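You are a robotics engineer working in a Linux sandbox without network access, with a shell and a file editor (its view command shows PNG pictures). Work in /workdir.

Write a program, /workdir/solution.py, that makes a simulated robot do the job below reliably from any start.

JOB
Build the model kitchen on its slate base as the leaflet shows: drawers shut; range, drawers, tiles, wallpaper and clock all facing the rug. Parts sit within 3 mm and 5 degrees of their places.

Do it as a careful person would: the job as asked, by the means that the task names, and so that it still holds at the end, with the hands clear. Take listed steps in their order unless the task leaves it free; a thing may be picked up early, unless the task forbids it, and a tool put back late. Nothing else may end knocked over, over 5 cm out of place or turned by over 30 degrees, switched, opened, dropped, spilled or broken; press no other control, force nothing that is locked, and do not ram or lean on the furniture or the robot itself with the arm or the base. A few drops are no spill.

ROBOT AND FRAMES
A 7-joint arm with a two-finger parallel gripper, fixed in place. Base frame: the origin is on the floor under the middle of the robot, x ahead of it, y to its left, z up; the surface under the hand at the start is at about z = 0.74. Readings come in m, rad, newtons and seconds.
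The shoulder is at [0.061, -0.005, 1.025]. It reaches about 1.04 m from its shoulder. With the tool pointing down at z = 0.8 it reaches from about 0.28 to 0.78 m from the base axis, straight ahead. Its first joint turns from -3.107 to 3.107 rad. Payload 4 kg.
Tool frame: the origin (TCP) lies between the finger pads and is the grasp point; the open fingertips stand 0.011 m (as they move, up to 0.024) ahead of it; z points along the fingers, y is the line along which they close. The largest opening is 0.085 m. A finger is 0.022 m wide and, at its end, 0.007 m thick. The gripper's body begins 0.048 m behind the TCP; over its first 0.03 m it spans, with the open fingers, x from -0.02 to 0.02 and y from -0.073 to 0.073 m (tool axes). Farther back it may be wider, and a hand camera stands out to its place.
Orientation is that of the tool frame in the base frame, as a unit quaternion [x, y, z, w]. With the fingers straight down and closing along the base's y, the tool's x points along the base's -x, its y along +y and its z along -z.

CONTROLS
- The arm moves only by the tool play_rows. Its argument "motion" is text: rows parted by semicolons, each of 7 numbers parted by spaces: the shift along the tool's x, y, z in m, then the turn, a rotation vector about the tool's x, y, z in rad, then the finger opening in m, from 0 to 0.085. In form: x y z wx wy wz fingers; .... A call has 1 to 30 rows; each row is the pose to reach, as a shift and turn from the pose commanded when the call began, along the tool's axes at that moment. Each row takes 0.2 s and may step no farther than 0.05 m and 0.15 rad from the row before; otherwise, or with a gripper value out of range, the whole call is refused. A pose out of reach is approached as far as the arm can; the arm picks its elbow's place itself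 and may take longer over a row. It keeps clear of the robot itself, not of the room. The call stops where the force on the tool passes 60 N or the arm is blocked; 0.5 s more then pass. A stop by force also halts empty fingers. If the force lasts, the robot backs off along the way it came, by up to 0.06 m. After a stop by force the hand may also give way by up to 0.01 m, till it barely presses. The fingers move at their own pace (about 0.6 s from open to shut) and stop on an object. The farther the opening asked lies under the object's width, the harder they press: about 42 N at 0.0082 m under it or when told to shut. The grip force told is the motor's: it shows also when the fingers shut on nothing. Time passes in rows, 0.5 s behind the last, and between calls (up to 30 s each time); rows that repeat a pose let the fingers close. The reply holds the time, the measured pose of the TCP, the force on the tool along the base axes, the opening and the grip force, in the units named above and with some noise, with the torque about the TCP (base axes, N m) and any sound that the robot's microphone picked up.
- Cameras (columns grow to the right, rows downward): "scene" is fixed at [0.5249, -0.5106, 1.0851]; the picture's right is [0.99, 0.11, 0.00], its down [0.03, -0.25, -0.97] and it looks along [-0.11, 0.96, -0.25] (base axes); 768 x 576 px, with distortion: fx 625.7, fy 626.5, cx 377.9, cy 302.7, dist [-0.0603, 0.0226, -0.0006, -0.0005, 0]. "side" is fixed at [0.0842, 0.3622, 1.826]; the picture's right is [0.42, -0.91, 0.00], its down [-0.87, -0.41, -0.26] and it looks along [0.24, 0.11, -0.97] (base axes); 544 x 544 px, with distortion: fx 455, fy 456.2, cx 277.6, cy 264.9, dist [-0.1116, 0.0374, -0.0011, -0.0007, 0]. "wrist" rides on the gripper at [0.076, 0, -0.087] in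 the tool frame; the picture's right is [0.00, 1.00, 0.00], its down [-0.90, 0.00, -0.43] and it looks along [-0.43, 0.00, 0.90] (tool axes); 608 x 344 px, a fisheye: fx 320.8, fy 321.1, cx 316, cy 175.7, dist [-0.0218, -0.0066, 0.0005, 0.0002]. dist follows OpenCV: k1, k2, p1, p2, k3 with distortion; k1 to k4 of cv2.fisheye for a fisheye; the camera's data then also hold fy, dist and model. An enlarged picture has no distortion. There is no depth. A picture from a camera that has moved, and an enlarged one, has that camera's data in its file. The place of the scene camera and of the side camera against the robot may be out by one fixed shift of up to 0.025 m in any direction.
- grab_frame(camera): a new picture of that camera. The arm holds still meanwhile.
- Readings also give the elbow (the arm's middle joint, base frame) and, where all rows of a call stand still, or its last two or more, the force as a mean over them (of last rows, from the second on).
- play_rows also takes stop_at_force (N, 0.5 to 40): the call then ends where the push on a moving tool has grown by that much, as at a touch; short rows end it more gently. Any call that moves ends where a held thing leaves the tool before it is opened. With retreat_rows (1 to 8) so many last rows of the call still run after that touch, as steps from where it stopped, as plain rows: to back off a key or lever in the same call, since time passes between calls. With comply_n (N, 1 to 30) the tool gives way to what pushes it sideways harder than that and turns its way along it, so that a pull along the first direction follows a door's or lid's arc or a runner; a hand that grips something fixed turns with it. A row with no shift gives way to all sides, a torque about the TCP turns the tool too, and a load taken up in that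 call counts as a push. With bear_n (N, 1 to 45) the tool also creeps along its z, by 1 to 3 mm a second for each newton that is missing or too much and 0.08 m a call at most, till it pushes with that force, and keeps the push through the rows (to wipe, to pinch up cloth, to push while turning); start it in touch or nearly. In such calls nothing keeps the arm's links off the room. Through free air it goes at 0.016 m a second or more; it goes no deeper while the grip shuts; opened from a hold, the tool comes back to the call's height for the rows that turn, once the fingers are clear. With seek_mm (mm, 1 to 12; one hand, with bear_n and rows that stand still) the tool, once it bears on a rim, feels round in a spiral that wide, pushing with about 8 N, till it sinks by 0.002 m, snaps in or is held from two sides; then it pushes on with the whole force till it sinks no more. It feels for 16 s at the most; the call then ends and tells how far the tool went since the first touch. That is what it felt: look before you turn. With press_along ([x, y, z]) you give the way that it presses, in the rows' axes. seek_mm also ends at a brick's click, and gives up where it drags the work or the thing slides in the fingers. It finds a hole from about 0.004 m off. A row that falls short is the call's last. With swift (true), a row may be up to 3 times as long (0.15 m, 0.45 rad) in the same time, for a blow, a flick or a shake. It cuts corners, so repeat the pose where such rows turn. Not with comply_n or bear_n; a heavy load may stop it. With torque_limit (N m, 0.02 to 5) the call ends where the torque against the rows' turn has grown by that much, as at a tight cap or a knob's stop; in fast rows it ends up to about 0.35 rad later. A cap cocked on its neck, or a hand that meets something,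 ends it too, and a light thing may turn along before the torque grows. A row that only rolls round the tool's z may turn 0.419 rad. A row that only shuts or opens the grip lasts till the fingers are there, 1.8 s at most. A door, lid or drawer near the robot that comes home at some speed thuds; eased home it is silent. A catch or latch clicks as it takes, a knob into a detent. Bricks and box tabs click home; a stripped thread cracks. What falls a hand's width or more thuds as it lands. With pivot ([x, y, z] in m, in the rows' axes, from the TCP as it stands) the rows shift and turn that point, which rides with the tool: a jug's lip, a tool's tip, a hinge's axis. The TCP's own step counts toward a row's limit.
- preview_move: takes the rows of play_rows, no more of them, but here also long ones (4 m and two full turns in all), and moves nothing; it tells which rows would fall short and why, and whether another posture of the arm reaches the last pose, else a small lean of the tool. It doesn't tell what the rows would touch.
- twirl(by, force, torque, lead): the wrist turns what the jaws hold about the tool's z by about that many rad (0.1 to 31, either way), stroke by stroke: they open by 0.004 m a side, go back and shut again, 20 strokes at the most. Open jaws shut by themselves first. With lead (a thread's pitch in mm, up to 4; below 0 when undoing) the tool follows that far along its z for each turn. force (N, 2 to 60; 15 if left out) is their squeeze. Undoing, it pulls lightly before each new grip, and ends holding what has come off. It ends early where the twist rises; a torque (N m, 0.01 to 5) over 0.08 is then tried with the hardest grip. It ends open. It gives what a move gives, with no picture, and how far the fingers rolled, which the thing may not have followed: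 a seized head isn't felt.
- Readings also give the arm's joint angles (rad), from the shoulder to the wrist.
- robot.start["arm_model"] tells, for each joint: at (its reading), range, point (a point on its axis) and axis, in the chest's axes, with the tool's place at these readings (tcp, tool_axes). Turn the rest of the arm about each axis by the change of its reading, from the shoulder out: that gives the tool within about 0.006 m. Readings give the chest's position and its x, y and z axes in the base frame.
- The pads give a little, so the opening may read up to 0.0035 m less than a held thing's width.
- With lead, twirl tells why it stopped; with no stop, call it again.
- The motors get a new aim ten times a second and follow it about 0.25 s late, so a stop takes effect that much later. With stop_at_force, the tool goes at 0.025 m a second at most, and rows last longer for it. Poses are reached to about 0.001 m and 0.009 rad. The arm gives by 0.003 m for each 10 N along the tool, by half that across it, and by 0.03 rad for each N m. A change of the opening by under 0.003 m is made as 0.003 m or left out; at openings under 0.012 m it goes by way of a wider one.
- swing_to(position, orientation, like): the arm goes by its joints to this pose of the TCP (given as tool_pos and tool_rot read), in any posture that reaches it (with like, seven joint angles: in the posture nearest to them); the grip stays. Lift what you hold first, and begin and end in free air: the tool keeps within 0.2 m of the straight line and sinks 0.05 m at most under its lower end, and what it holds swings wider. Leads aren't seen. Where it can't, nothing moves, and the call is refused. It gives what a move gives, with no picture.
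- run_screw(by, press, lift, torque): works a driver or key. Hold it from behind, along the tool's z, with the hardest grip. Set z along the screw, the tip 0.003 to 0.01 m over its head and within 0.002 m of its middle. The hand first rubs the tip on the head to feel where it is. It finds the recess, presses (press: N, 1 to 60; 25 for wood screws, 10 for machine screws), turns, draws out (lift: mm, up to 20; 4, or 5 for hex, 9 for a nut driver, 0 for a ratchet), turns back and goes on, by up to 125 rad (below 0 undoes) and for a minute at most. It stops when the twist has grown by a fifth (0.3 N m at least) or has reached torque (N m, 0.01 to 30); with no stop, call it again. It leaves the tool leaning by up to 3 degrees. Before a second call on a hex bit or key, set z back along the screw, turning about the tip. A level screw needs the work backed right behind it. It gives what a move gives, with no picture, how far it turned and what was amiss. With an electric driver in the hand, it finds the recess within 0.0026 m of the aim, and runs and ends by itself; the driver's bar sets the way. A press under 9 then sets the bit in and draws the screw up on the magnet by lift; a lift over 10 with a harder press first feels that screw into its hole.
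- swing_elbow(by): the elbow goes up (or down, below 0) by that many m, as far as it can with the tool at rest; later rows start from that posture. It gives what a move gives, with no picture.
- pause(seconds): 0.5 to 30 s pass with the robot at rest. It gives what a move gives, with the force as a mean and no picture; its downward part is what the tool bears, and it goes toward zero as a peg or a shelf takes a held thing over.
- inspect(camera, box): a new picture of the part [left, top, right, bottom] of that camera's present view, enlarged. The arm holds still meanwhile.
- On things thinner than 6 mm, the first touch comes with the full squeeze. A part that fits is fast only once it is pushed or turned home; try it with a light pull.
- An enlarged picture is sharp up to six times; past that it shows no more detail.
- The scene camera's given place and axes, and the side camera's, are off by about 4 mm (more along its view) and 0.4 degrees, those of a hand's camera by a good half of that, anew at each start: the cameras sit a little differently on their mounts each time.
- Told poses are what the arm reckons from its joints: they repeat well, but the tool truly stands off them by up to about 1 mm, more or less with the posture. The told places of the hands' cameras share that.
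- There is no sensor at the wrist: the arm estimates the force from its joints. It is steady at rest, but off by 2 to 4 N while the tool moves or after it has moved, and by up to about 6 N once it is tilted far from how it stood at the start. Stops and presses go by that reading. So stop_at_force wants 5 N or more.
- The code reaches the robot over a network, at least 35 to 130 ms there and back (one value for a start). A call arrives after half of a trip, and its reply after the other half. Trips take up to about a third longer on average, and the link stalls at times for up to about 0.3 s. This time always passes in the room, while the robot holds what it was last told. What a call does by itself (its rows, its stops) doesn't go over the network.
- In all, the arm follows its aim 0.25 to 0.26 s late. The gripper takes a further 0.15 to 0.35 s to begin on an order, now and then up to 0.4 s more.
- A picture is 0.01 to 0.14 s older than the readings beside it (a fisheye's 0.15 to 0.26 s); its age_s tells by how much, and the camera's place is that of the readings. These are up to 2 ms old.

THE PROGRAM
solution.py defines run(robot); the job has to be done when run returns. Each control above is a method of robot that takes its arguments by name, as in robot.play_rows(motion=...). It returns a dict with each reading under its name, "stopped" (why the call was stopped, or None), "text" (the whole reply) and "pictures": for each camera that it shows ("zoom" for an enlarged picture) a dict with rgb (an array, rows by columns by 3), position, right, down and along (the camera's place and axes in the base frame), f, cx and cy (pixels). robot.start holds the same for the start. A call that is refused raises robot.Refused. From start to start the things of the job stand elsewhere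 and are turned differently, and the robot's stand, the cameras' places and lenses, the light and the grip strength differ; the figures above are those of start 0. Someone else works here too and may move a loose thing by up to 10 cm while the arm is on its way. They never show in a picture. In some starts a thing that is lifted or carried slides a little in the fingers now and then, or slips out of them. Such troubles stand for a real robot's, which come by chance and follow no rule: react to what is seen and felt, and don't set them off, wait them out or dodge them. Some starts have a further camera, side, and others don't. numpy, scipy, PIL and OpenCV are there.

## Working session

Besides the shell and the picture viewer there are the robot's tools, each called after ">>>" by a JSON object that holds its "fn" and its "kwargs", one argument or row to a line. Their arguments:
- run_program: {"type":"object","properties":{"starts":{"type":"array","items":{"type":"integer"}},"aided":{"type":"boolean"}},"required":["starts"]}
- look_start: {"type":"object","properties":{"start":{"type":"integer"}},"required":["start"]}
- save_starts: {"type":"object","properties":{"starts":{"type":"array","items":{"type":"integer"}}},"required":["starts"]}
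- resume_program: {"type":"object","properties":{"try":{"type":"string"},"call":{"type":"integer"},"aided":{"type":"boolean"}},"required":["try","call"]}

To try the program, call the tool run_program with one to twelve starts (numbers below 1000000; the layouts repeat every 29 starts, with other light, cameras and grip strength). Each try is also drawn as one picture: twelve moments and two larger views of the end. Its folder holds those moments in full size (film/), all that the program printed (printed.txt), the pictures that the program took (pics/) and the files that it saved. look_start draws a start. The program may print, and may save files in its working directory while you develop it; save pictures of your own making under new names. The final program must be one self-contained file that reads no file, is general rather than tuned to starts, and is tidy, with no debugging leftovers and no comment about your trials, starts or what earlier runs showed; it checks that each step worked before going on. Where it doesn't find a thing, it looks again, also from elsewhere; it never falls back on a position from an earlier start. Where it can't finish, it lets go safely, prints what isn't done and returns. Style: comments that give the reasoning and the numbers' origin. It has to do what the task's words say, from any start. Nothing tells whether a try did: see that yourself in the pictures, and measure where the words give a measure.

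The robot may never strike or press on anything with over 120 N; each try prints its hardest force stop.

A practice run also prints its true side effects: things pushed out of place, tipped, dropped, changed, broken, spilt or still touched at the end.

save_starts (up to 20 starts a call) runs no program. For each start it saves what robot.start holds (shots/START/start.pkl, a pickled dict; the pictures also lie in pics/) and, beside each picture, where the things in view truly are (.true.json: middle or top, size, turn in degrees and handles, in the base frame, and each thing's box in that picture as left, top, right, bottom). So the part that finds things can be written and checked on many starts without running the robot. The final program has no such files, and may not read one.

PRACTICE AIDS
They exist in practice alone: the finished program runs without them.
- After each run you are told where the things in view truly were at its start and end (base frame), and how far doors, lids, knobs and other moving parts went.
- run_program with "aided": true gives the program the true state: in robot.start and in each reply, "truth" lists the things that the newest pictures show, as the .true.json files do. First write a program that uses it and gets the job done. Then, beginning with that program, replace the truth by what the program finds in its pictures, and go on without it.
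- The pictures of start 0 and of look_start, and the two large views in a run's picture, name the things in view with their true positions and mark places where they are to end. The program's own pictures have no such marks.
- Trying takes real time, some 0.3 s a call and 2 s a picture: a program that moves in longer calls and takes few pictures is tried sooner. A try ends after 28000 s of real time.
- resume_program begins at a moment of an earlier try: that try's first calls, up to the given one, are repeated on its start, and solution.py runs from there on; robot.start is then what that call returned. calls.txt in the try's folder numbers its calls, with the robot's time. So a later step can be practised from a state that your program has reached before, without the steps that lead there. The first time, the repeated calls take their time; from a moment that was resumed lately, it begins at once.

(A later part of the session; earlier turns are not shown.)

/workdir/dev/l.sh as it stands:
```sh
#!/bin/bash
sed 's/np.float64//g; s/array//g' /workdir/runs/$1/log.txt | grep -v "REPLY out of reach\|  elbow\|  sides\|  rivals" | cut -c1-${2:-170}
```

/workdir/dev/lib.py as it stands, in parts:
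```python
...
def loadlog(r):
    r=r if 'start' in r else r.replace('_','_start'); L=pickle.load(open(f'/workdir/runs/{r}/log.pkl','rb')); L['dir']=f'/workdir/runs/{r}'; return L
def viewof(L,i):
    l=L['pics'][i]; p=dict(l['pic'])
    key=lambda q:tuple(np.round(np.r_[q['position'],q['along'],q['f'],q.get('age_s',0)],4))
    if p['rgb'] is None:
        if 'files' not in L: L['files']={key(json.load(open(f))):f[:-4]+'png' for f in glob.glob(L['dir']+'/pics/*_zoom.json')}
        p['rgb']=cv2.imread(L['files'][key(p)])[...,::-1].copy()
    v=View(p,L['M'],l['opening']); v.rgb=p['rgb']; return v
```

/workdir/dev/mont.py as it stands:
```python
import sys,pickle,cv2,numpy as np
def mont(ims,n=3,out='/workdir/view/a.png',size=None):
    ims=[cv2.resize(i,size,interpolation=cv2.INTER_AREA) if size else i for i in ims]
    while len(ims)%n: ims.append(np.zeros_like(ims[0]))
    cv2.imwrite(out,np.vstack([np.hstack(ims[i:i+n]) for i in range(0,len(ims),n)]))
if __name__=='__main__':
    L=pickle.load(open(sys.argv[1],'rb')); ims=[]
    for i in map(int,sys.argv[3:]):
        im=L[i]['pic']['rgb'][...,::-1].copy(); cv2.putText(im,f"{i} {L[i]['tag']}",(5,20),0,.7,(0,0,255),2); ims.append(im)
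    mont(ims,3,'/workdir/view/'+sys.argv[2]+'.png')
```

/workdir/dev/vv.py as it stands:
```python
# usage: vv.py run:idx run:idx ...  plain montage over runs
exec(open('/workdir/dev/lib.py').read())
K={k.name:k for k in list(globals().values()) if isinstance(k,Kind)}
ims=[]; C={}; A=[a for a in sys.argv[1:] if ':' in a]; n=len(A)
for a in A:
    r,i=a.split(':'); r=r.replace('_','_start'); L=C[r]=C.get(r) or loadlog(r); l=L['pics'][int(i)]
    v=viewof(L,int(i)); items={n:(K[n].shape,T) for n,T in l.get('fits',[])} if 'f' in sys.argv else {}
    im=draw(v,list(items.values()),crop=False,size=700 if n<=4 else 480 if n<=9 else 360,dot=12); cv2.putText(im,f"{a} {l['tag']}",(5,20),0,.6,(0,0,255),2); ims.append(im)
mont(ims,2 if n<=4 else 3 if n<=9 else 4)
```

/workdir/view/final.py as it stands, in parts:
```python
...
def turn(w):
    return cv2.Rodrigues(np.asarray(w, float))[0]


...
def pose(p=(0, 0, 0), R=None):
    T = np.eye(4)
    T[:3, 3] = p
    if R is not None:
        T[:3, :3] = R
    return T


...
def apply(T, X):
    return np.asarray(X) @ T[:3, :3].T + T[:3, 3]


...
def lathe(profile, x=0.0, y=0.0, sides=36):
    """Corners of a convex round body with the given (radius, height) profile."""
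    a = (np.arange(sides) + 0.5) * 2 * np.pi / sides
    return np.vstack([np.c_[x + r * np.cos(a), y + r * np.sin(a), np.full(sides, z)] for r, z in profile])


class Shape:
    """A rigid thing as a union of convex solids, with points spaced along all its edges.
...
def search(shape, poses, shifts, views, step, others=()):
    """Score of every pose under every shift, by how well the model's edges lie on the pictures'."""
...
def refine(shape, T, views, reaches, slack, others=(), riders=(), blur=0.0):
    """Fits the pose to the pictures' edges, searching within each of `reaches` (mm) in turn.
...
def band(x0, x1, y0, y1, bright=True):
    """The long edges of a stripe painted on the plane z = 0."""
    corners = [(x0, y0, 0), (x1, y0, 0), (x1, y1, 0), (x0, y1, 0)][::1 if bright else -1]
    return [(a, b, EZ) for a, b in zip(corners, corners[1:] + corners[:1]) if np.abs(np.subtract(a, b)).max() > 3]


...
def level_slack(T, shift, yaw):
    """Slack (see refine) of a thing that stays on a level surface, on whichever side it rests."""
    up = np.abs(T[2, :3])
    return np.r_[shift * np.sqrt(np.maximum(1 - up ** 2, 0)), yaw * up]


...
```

```bash
cd /workdir; sed -n '/^class Shape/,$p' src/a_geom.py | head -95; cat src/f_find.py | sed -n 1,142p
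```

```text
class Shape:
    """A rigid thing as a union of convex solids, with points spaced along all its edges.

    `paint` lists strokes (from, to, normal) of patterns on a face; each is brighter on its left.
    `vague` solids stand for parts without a clear outline: they take up room and hide, no more.
    """

    grazing = 0.03  # rad; the near edge of a face seen at a flatter angle merges with its far edge

    def __init__(self, solids, paint=(), step=2.0, vague=()):
        sharp, solids = len(solids), [*solids, *vague]
        self.solids = [corners * MM for corners in solids]
        self.corners = np.vstack(self.solids)
        self.planes, edges = [], []
        for number, corners in enumerate(solids):
            hull = ConvexHull(corners * MM)
            self.planes.append(np.unique(hull.equations.round(7), axis=0))
            for i, (tri, others) in enumerate(zip(hull.simplices, hull.neighbors)):
                for k, j in enumerate(others):
                    n1, n2 = hull.equations[i, :3], hull.equations[j, :3]
                    if i < j and n1 @ n2 < 0.9999:
                        edges.append((*np.delete(hull.points[tri], k, 0), n1, n2, np.zeros(3), number))
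        for a, b, n in paint:
            a, b, n = np.array(a) * MM, np.array(b) * MM, np.array(n, float)
            edges.append((a, b, n, n, unit(np.cross(n, b - a)), -1))
        rows, owner = [], []
        for a, b, n1, n2, bright, number in edges:
            count = int(np.ceil(np.linalg.norm(b - a) / (step * MM) - 0.01))
            for s in (np.arange(count) + 0.5) / count:
                rows.append([a + s * (b - a), (b - a) / count, n1, n2, bright])
                owner.append(number)
        p, span, n1, n2, bright = np.array(rows).transpose(1, 0, 2)
        # An edge that lies flush against another solid of the same thing does not show.
        e = 0.05 * MM
        out1, out2 = unit(n1 - n2 * np.sum(n1 * n2, 1)[:, None]), unit(n2 - n1 * np.sum(n1 * n2, 1)[:, None])
        keep = np.ones(len(p), bool)
        for number, h in enumerate(self.planes):
            for probe in (p + e * (out1 - n2), p + e * (out2 - n1)):
                keep &= ((probe @ h[:, :3].T + h[:, 3]).max(1) > 0) | np.isin(owner, (number, -1))
        self.p, self.span, self.n1, self.n2, self.bright = p[keep], span[keep], n1[keep], n2[keep], bright[keep]
        self.sharp = np.array(owner)[keep] < sharp
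        self.crease = (np.sum(self.n1 * self.n2, 1) < np.cos(40 * DEG)) | self.bright.any(1)
        self.all_planes, self.first_plane = np.vstack(self.planes), np.cumsum([0] + [len(h) for h in self.planes[:-1]])
        self.lo, self.hi = self.corners.min(0), self.corners.max(0)
        self.middle, self.radius = (self.lo + self.hi) / 2, np.linalg.norm(self.hi - self.lo) / 2

    def weighted(self, counts):
        """A copy in which each edge point counts that many times in a fit."""
        twin = copy.copy(self)
        for name in ("p", "span", "n1", "n2", "bright", "sharp", "crease"):
            setattr(twin, name, np.repeat(getattr(self, name), counts, axis=0))
        return twin

    def distance(self, X):
        """Lower bound of the distance from the points to the shape; negative inside."""
        heights = X @ self.all_planes[:, :3].T + self.all_planes[:, 3]
        return np.maximum.reduceat(heights, self.first_plane, axis=1).min(1)

    def hides(self, X, eye, grow=-0.04 * MM):
        """Which of the points have this shape between them and the eye."""
        hidden = np.zeros(len(X), bool)
        sight = unit(X - eye)
        near = np.flatnonzero(np.linalg.norm(np.cross(sight, self.middle - eye), axis=1) < self.radius + abs(grow))
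        for h in self.planes if len(near) else ():
            at_point = X[near] @ h[:, :3].T + h[:, 3] - grow
            rate = h[:, :3] @ eye + h[:, 3] - grow - at_point
            s = -at_point / np.where(np.abs(rate) < 1e-12, 1e-12, rate)
            enter = np.where(rate < 0, s, 0).max(1).clip(0)
            leave = np.where(rate >= 0, s, 1).min(1)
            hidden[near[enter < leave]] = True
        return hidden


def transformed(shape, T):
    return Shape([apply(T, solid) / MM for solid in shape.solids], step=4)


def gap(a, A, b, B, limit):
    """The gap between shape a at pose A and shape b at pose B, or `limit` if it is wider."""
    D = inv(B) @ A
    corners = apply(D, a.corners)
    if (corners.min(0) > b.hi + limit).any() or (corners.max(0) < b.lo - limit).any():
        return limit
    for shape, X in ((b, apply(D, a.p)), (a, apply(inv(D), b.p))):
        X = X[((X > shape.lo - abs(limit)) & (X < shape.hi + abs(limit))).all(1)]
        if len(X):
            limit = min(limit, shape.distance(X).min())
    return limit


# ---------------------------------------------------------------- telling things in pictures

def best_views(shape, T, views, others, count):
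    X = apply(T, shape.p[::1 + len(shape.p) // 40])
    worth = np.array([view.shows(X, others).mean() ** 2 * view.f / np.linalg.norm(view.eye - X.mean(0)) for view in views])
    return [views[k] for k in np.argsort(-worth)[:count] if worth[k] > 0.1 * worth.max()]


def level_slack(T, shift, yaw):
    """Slack (see refine) of a thing that stays on a level surface, on whichever side it rests."""
    up = np.abs(T[2, :3])
    return np.r_[shift * np.sqrt(np.maximum(1 - up ** 2, 0)), yaw * up]


def footprint(X):
    return cv2.convexHull((X[:, :2] / MM).astype(np.float32))


def misplaced(shape, T, others, leeway=0.0):
    """Whether it would hang in the air, or run into another thing by more than that share of its outline."""
    corners = apply(T, shape.corners)
    outline, bottom = footprint(corners), corners[:, 2].min()
    carried = on_table = bottom < TABLE + 0.012
    for other, U in others:
        theirs = apply(U, other.corners)
        low = theirs[theirs[:, 2] < bottom + 0.04]
        area = cv2.intersectConvexConvex(outline, footprint(low))[0] if len(low) else 0
        rise = theirs[:, 2].max() - bottom  # pegs stand up to 7 mm out of a top
        if area > 60 + leeway * cv2.contourArea(outline) and (on_table or rise > 8 * MM):
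            return True
        carried |= area > 0 and abs(rise) < 8 * MM
    return not carried


def off_hue(kind, tones, table_tones):
    """How far tones are from the nearest of this kind's hues, which count from the table's. Full sun washes hues out."""
    seen, glare, offs = (tones - table_tones)[..., 1:], np.clip((tones[..., 0] - 4.9) / 0.4, 0, 1), []
    for hue in kind.colours[:, 1:]:
        depth = np.clip(seen @ hue / (hue @ hue + 1e-6), 0.75 - 0.55 * glare, 1.3)
        offs.append(np.linalg.norm(seen - depth[..., None] * hue, axis=-1))
    return np.maximum(np.min(offs, 0) - 0.07 - 0.1 * glare, 0)


def off_colour(kind, T, views, table_tones, others):
    """How much the colour within the outline speaks against this kind; brightness counts against the table round it."""
    shape, random, offs = kind.shape, np.random.default_rng(0), []
    inside = apply(T, shape.middle + 0.75 * np.sqrt(random.random((60, 1))) * (random.choice(shape.p, 60) - shape.middle))
    outside = lathe([(shape.radius + 0.012, TABLE)], *apply(T, shape.middle)[:2])
    for view in views:
        spots = inside[view.shows(inside, others)], outside[view.shows(outside, [*others, (shape, T)])]
        if len(spots[0]):
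            tones, table = (view.tones(view.project(X))[:, 0] if len(X) else table_tones[None] for X in spots)
            darker = np.abs(np.median(tones[:, 0]) - np.median(table[:, 0]) - kind.colours[:, 0]).min()
            offs.append(0.6 * np.median(off_hue(kind, tones, table_tones)) + 0.08 * np.clip(darker - 0.35, 0, 1))
    return np.median(offs) if offs else 0.1


def sightings(kind, chart, table_tones, others, count, rest=None, facing=None):
    """Likely poses of that kind of thing on the chart, each with a grade from 0 to about 0.9."""
    shape, leeway, rest = kind.shape, 0.0 if rest is None else 0.4, kind.upright if rest is None else rest
    spins = kind.turns != ROUND or abs(rest[2, 2]) < 0.9
    width, depth, _ = np.ptp(apply(rest, shape.corners), axis=0)
    # From above a thing is easily taken the wrong way round, a nearly square one also sideways.
    ways = np.arange(0, 2 * np.pi, np.pi / 2 if abs(width - depth) < 0.15 * width else np.pi) if spins and kind.turns != 2 else [0]
    blur = min(width, depth, 0.04) / 4 / chart.cell
    handicap = 0.6 * off_hue(kind, cv2.GaussianBlur(np.where(chart.seen[..., None], chart.tones, table_tones), (0, 0), blur), table_tones)
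    found = []
    for score, place in chart.candidates(shape, rest, 2 * np.pi / max(kind.turns, 1) * spins, handicap):
        poses = [place @ spin(EZ * way) @ rest for way in ways]
        poses = [T for T in poses if chart.covers(apply(T, shape.corners), 0.03) and not misplaced(shape, T, others, leeway)]
        poses = [T for T in poses if facing is None or unit(facing - T[:3, 3]) @ T[:3, 1] < -0.2]
        views = best_views(shape, poses[0], chart.views, others, 3 if shape.radius < 0.1 else 6) if poses else []
        if not views:
            continue
        if shape.radius > 0.15:  # its long edges say little about where it stands along them
            shifts = [np.outer(spaced(0.09, 0.003), T[:3, 0]) for T in poses]
            poses = [moved(T, s[search(shape, [T], s, views, 0.003, others).argmax()]) for T, s in zip(poses, shifts)]
        T, share, _ = max((refine(shape, T, views, (4, 3, 2, 1.5, 1.2), level_slack(T, 5 * MM, 0.15 * spins), others) for T in poses),
                          key=lambda fit: fit.evidence)
        found.append(((score + share) / 2 - off_colour(kind, T, views, table_tones, others), T))
        if len(found) == count:
            break
    return sorted(found, key=lambda sighting: -sighting[0])


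def attitudes(kind, seeds):
    """Poses round these ones, tilted in steps of 6 mm at the rim, and for a small thing all its other attitudes too."""
    shape, X = kind.shape, apply(seeds[0], kind.shape.middle)
    steps = np.arange(-3, 4) * min(6 * MM / shape.radius, 10 * DEG)
    poses = [about(apply(T, shape.middle), seeds[0][:3, :3] @ w) @ T for T in seeds for w in across(seeds[0], steps)]
    if shape.radius < 0.06:
        z = np.linspace(-0.99, 0.99, 80)
        ups = np.c_[np.sqrt(1 - z * z)[:, None] * np.c_[np.cos(2.4 * np.arange(80)), np.sin(2.4 * np.arange(80))], z]  # a golden spiral
        if kind.turns == ROUND:
            ups = [turn(EX * a * DEG) @ EZ for a in range(5, 180, 10)]
        tilts = [turn(unit(np.cross(up, EZ)) * np.arccos(up[2])) for up in ups]
        poses += [pose(X, turn(EZ * yaw * DEG) @ R) @ pose(-shape.middle) for R in tilts for yaw in range(0, 360, 15)]
    return poses


def across(T, steps):
    """A grid of turns about the two of a pose's axes that are nearest to level."""
    a, b = np.eye(3)[np.argsort(np.abs(T[2, :3]))[:2]]
    return [s * a + t * b for s in steps for t in steps]


def lies(shape, T, others):
    """Whether it touches the table or another thing there, and runs into neither. Pegs may reach into it."""
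    height = apply(T, shape.corners)[:, 2].min() - TABLE
    touched = [(other, U) for other, U in others if gap(shape, T, other, U, 3 * MM) < 3 * MM]
    deepest = min([height] + [other.distance(apply(inv(U) @ T, shape.p)).min() for other, U in touched])
    return deepest > -2.5 * MM and (height < 3 * MM or bool(touched))


def settle(kind, seeds, views, table_tones, others):
    """The grade and the pose of a thing that lies somewhere near the seeds: any way up, or leaning on something."""
    shape, poses = kind.shape, attitudes(kind, seeds)
    step = max(0.1 * min(shape.radius, 0.04), 2.5 * MM)
    shifts = np.array(list(itertools.product(*[np.arange(-2, 3) * step] * 2, np.arange(-2, 4) * step)))
    scores = search(shape, poses, shifts, views, step)
    starts = [moved(poses[k], shifts[scores[k].argmax()]) for k in np.argsort(-scores.max(1))[:30]]
    slack = (4 * MM,) * 3 + (0.15, 0.15, 0.15 * (kind.turns != ROUND))
    fits = [refine(shape, T, views, (4, 3, 2, 1.2, 0.8, 0.6), slack, others, blur=BLUR) for T in seeds + starts]
    fits = [fit for fit in fits if lies(shape, fit.T, others)]
    graded = [(fit.evidence - fit.length * off, fit.share - off, fit.T) for fit in fits for off in [off_colour(kind, fit.T, views, table_tones, others)]]
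    _, grade, T = max(graded, key=lambda entry: entry[0], default=(0, 0, seeds[0]))
    return grade, levelled(kind, T)


def levelled(kind, T):
    """The pose without what is mere noise in its tilt; a round thing is spun so that its x is level."""
    middle = apply(T, kind.shape.middle)
    if kind.turns == ROUND and abs(T[2, 2]) < 0.999:
        T = T @ spin(EZ * np.arctan2(T[2, 0], -T[2, 1]))
    up = T[:3, :3] @ max((rest[2, :3] for rest in kind.rests), key=lambda up: up @ T[2, :3])
    if up[2] > np.cos(1.2 * MM / min(kind.shape.radius, 0.04)):
        T = about(middle, unit(np.cross(up, EZ)) * np.arccos(min(up[2], 1))) @ T
        height = apply(T, kind.shape.corners)[:, 2].min() - TABLE
        T = moved(T, EZ * sum(level - height for level in (0, BASE_HEIGHT) if abs(level - height) < 2.5 * MM))
    return T
```

```bash
cd /workdir; dev/l.sh 046_start6 150 | grep -B6 "range did not"; dev/l.sh 046_start5 150 | grep -B6 "range has been moved"; grep -h "fit#.* range" runs/04[56]_*/log.txt | awk '{print $4}' | sort -n | awk '{a[NR]=$1} END{print a[1],a[int(NR*.1)],a[int(NR*.25)],a[int(NR*.5)],a[NR],NR}'
```

```text
[1296]   held#232 0.71
[1297]   fit#233 base 0.78 3433 [-0.07  0.05  0.  ] -0.0 
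[1300]   held#234 0.74
[1301]   fit#235 base 0.77 4585 [-0.1  -0.01  0.  ] -0.0 
[1303]   feel [0. 0. 0.] [ 0.05 -0.08  0.08] [ 0.94 -0.8  -0.76]
[1308]   fit#237 range 0.50 806 [-0.74 -1.15  0.  ] 0.8 
[1308] TROUBLE the range did not stay where it was put
[2580] CHECKPOINT 9 1702
[2580] === 10 range
[2606]   fit#368 range 0.48 1120 [-0.24  0.09  0.  ] -0.5 
[2606]   fit#368 range 0.43 1029 [-0.04  0.34  0.  ] -0.2 
[2606]   marks 0.61
[2606]   marks 0.21
[2606] TROUBLE the range has been moved
0.15 0.56 0.60 0.64 0.76 183
```

```bash
cd /workdir; python3 dev/vv.py f 046_6:237 046_5:368 046_7:206 046_7:209
```

```text
(no output)
```

View /workdir/view/a.png

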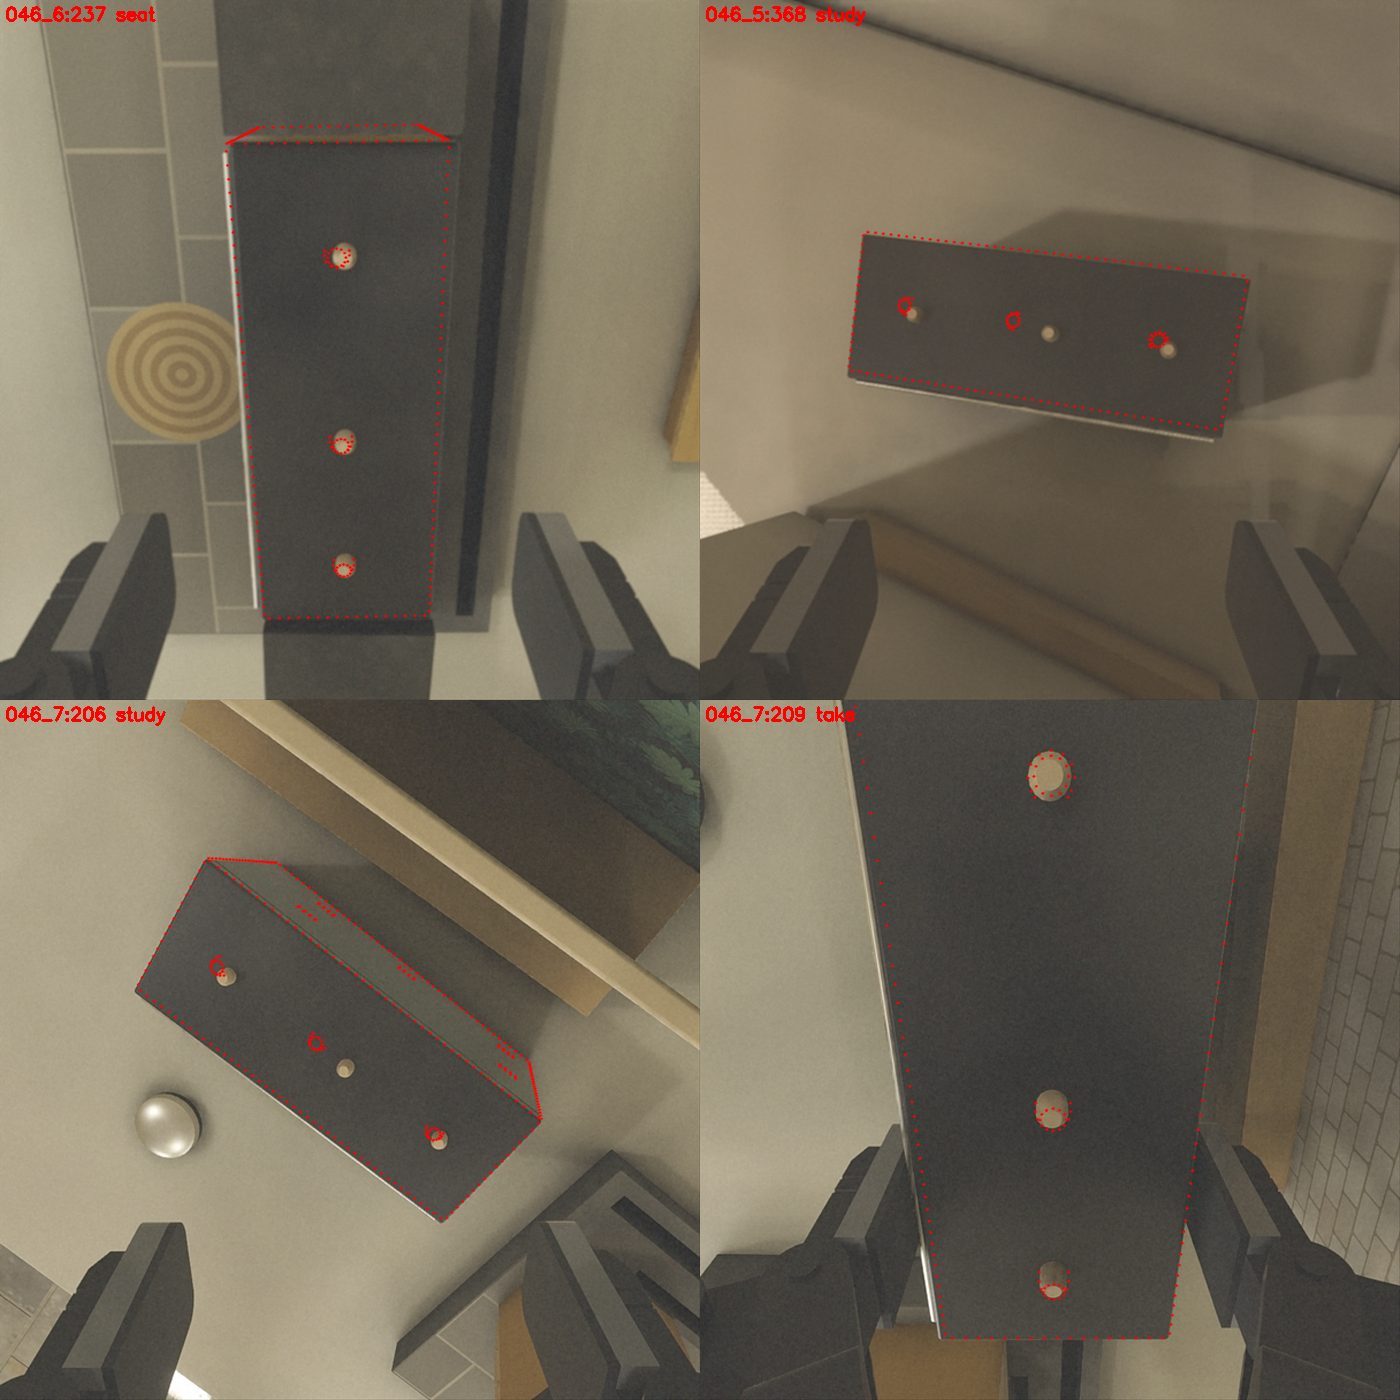

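```bash
cd /workdir; cat > dev/m9.py <<'E'
exec(open('/workdir/dev/lib.py').read())
groups=[]
for r in ['045_8','045_11','045_2','045_3','046_0','046_1','046_6','046_7','046_9','046_12']:
    L=loadlog(r); P=L['pics']
    for i,l in enumerate(P):
        f=[T for n,T in l.get('fits',[]) if n=='range']
        if len(f)==2 and l['tag']=='study':
            vs=[viewof(L,i-1),viewof(L,i)]
            T=max((refine(RANGE.shape,T,vs,CLOSE_FIT,level_slack(T,3*MM,.06),blur=BLUR) for T in f),key=lambda f:f.share).T
            groups.append((vs,T))
        elif f and l['tag'] in('take','seat'): groups.append(([viewof(L,i)],f[-1]))
print(len(groups))
def shape(p):
    fy,by,hx,top,ry,rz,rr,rx,py,body=p
    front = pose((0, -25.2, 0), turn(EX * np.pi / 2))
    handles = [band(x - 4.6, x + 4.6, z - 1.2, z + 1.2) for x, z in ((-51.7, 50), (35.8, 50), (-51.7, 22.3), (-2.8, 22.3), (35.8, 22.3))]
    rail=lathe([(rr,-rx),(rr,rx)],sides=8)[:,[2,0,1]]+[0,ry,rz]
    return Shape([box(-hx,hx,fy,by,0,top),rail]+[peg(x,py,top,5.5,3) for x in(-42,6.2,45.2)],[(*apply(front, (a, b)), -EY) for a, b, _ in sum(handles, [])],3)
def score(s,keep=False):
    fs=[refine(s,T,vs,(1.5,1,0.8,0.8),level_slack(T,3*MM,.06),blur=BLUR) for vs,T in groups]
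    if keep:
        for k,f in enumerate(fs): groups[k]=(groups[k][0],f.T)
    return np.mean([f.share for f in fs]),np.percentile([f.share for f in fs],10)
print('old',score(RANGE.shape))
p=np.array([-25,25.5,66.2,71.3,-27,64,1.3,63,0.2,0.]); best=score(shape(p),True); print(best)
for step in (1,0.5,0.25):
    for k in (0,1,2,4,5,6,8,3):
        for sgn in (1,-1):
            while True:
                q=p.copy(); q[k]+=sgn*step*(2 if k==5 else 0.5 if k==6 else 1)
                if q[6]<0.5: break
                s=score(shape(q))
                if s[0]>best[0]+0.001: p,best=q,s
                else: break
    score(shape(p),True); print(p,best,flush=True)
E
time python3 dev/m9.py
```

```text
79
old (np.float64(0.655974167495691), np.float64(0.6095857433303887))
(np.float64(0.6917122453314755), np.float64(0.6042262849403166))
[-26.   25.5  66.2  71.3 -25.   64.    1.3  63.    0.2   0. ] (np.float64(0.7359603474173533), np.float64(0.6273225014505884))
[-25.5  25.5  66.2  71.3 -24.5  64.    1.3  63.    0.2   0. ] (np.float64(0.7714385294122118), np.float64(0.6516651583448508))
[-25.5   25.5   66.45  71.3  -24.5   64.     1.3   63.     0.2    0.  ] (np.float64(0.7763517122850434), np.float64(0.6703547315552982))
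real	1m8.605s
user	1m5.145s
sys	0m0.601s
```

```bash
cd /workdir; python3 - <<'E'
s=open('dev/m9.py').read()
s=s[:s.index("def shape(p)")]+'''
def shape(p):
    fy,by,hx,th,ry,rz,rr,rx,bf,bb,bx,hy=p
    front = pose((0, hy, 0), turn(EX * np.pi / 2))
    handles = [band(x - 4.6, x + 4.6, z - 1.2, z + 1.2) for x, z in ((-51.7, 50), (35.8, 50), (-51.7, 22.3), (-2.8, 22.3), (35.8, 22.3))]
    rail=[lathe([(rr,-rx),(rr,rx)],sides=8)[:,[2,0,1]]+[0,ry,rz]] if rr>0 else []
    return Shape([box(-hx,hx,fy,by,71.3-th,71.3),box(-bx,bx,bf,bb,0,71.3-th)]+rail+[peg(x,.2,71.3,5.5,3) for x in(-42,6.2,45.2)],[(*apply(front, (a, b)), -EY) for a, b, _ in sum(handles, [])],3)
def score(s,keep=False):
    fs=[refine(s,T,vs,(1.5,1,0.8,0.8),level_slack(T,3*MM,.06),blur=BLUR) for vs,T in groups]
    if keep:
        for k,f in enumerate(fs): groups[k]=(groups[k][0],f.T)
    return np.round([np.mean([f.share for f in fs]),np.percentile([f.share for f in fs],10),np.mean([f.evidence for f in fs])],3)
np.set_printoptions(precision=3)
p0=[-25.5,25.5,66.4,3,-27,64,0,63,-23.8,25.5,66.4,-25.2]
def var(**k):
    p=list(p0)
    for n,v in k.items(): p['fy by hx th ry rz rr rx bf bb bx hy'.split().index(n)]=v
    print(k,score(shape(p),not k),flush=True)
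var(); var(bf=-25.5)
for th in(2,4,5): var(th=th)
for bf in(-24.5,-23,-22): var(bf=bf)
for bb in(24.5,23.8): var(bb=bb)
for bx in(65.5,64.5): var(bx=bx)
for hy in(-24.5,-26,-27): var(hy=hy)
for ry in(-26,-26.5,-27,-27.5,-28):
    for rz in (62,64,66): var(ry=ry,rz=rz,rr=1.2)
'''
open('dev/m9.py','w').write(s)
E
python3 dev/m9.py
```

```text
79
{} [0.798 0.727 0.228]
{'bf': -25.5} [0.773 0.653 0.193]
{'th': 2} [0.79  0.677 0.216]
{'th': 4} [0.803 0.73  0.234]
{'th': 5} [0.797 0.721 0.227]
{'bf': -24.5} [0.777 0.669 0.205]
{'bf': -23} [0.8   0.708 0.224]
{'bf': -22} [0.787 0.652 0.21 ]
{'bb': 24.5} [0.782 0.633 0.215]
{'bb': 23.8} [0.776 0.624 0.21 ]
{'bx': 65.5} [0.779 0.728 0.237]
{'bx': 64.5} [0.759 0.684 0.218]
{'hy': -24.5} [0.793 0.7   0.22 ]
{'hy': -26} [0.8   0.732 0.23 ]
{'hy': -27} [0.792 0.698 0.219]
{'ry': -26, 'rz': 62, 'rr': 1.2} [0.788 0.629 0.25 ]
{'ry': -26, 'rz': 64, 'rr': 1.2} [0.767 0.605 0.243]
{'ry': -26, 'rz': 66, 'rr': 1.2} [0.779 0.7   0.295]
{'ry': -26.5, 'rz': 62, 'rr': 1.2} [0.763 0.618 0.246]
{'ry': -26.5, 'rz': 64, 'rr': 1.2} [0.764 0.623 0.262]
{'ry': -26.5, 'rz': 66, 'rr': 1.2} [0.752 0.659 0.279]
{'ry': -27, 'rz': 62, 'rr': 1.2} [0.744 0.572 0.235]
{'ry': -27, 'rz': 64, 'rr': 1.2} [0.758 0.647 0.293]
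{'ry': -27, 'rz': 66, 'rr': 1.2} [0.736 0.583 0.277]
{'ry': -27.5, 'rz': 62, 'rr': 1.2} [0.745 0.569 0.262]
{'ry': -27.5, 'rz': 64, 'rr': 1.2} [0.72  0.602 0.266]
{'ry': -27.5, 'rz': 66, 'rr': 1.2} [0.687 0.6   0.275]
{'ry': -28, 'rz': 62, 'rr': 1.2} [0.692 0.547 0.239]
{'ry': -28, 'rz': 64, 'rr': 1.2} [0.684 0.545 0.257]
{'ry': -28, 'rz': 66, 'rr': 1.2} [0.64  0.574 0.255]
```

```bash
cd /workdir; python3 - <<'E'
import re,glob,collections,numpy as np
D=collections.defaultdict(list)
for f in glob.glob('runs/046_*/log.txt'):
    last=None
    for l in open(f):
        m=re.search(r'fit#(\d+) ([a-z ]+) (\d\.\d\d) (\d+)',l)
        if m:
            k=(f,m[1],m[2]); D[k].append(float(m[3]))
K=collections.defaultdict(list)
for (f,i,n),v in D.items(): K[n].append(max(v))
for n,v in K.items(): print(n,len(v),np.percentile(v,[2,10,25,50]).round(2))
E
grep -h -A12 "plan range" runs/046_*/log.txt | grep gripped | cut -c1-60
```

```text
carcass 459 [0.62 0.77 0.83 0.87]
hotplate lid 114 [0.59 0.65 0.76 0.83]
base 143 [0.54 0.65 0.74 0.83]
hinge 1 [0.48 0.48 0.48 0.48]
drawer 390 [0.6  0.7  0.77 0.84]
vase 58 [0.48 0.59 0.66 0.74]
plant 69 [0.72 0.78 0.83 0.88]
clock 77 [0.57 0.73 0.77 0.82]
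scone board 70 [0.62 0.77 0.84 0.9 ]
worktop 128 [0.7  0.79 0.85 0.9 ]
range 66 [0.31 0.52 0.61 0.65]
rack 56 [0.63 0.72 0.76 0.79]
tile panel 67 [0.61 0.68 0.76 0.86]
mantel 166 [0.54 0.74 0.81 0.88]
nut 8 [0.08 0.41 0.6  0.7 ]
wallpaper wall 40 [0.68 0.79 0.83 0.88]
[1078]   gripped 50.7 50.7 33.9 [ 0.16 -0.76 -0.01]
[1287]   gripped 50.7 50.7 27.5 [-0.75  0.52  1.08]
[1022]   gripped 50.8 50.7 29.7 [ 0.27  0.04 -0.15]
[2950]   gripped 50.8 50.7 37.0 [-0.1   0.49  0.23]
[1274]   gripped 50.9 50.7 24.7 [ 0.95  0.66 -0.33]
[1519]   gripped 50.8 50.7 36.6 [-0.89  0.28  0.19]
```

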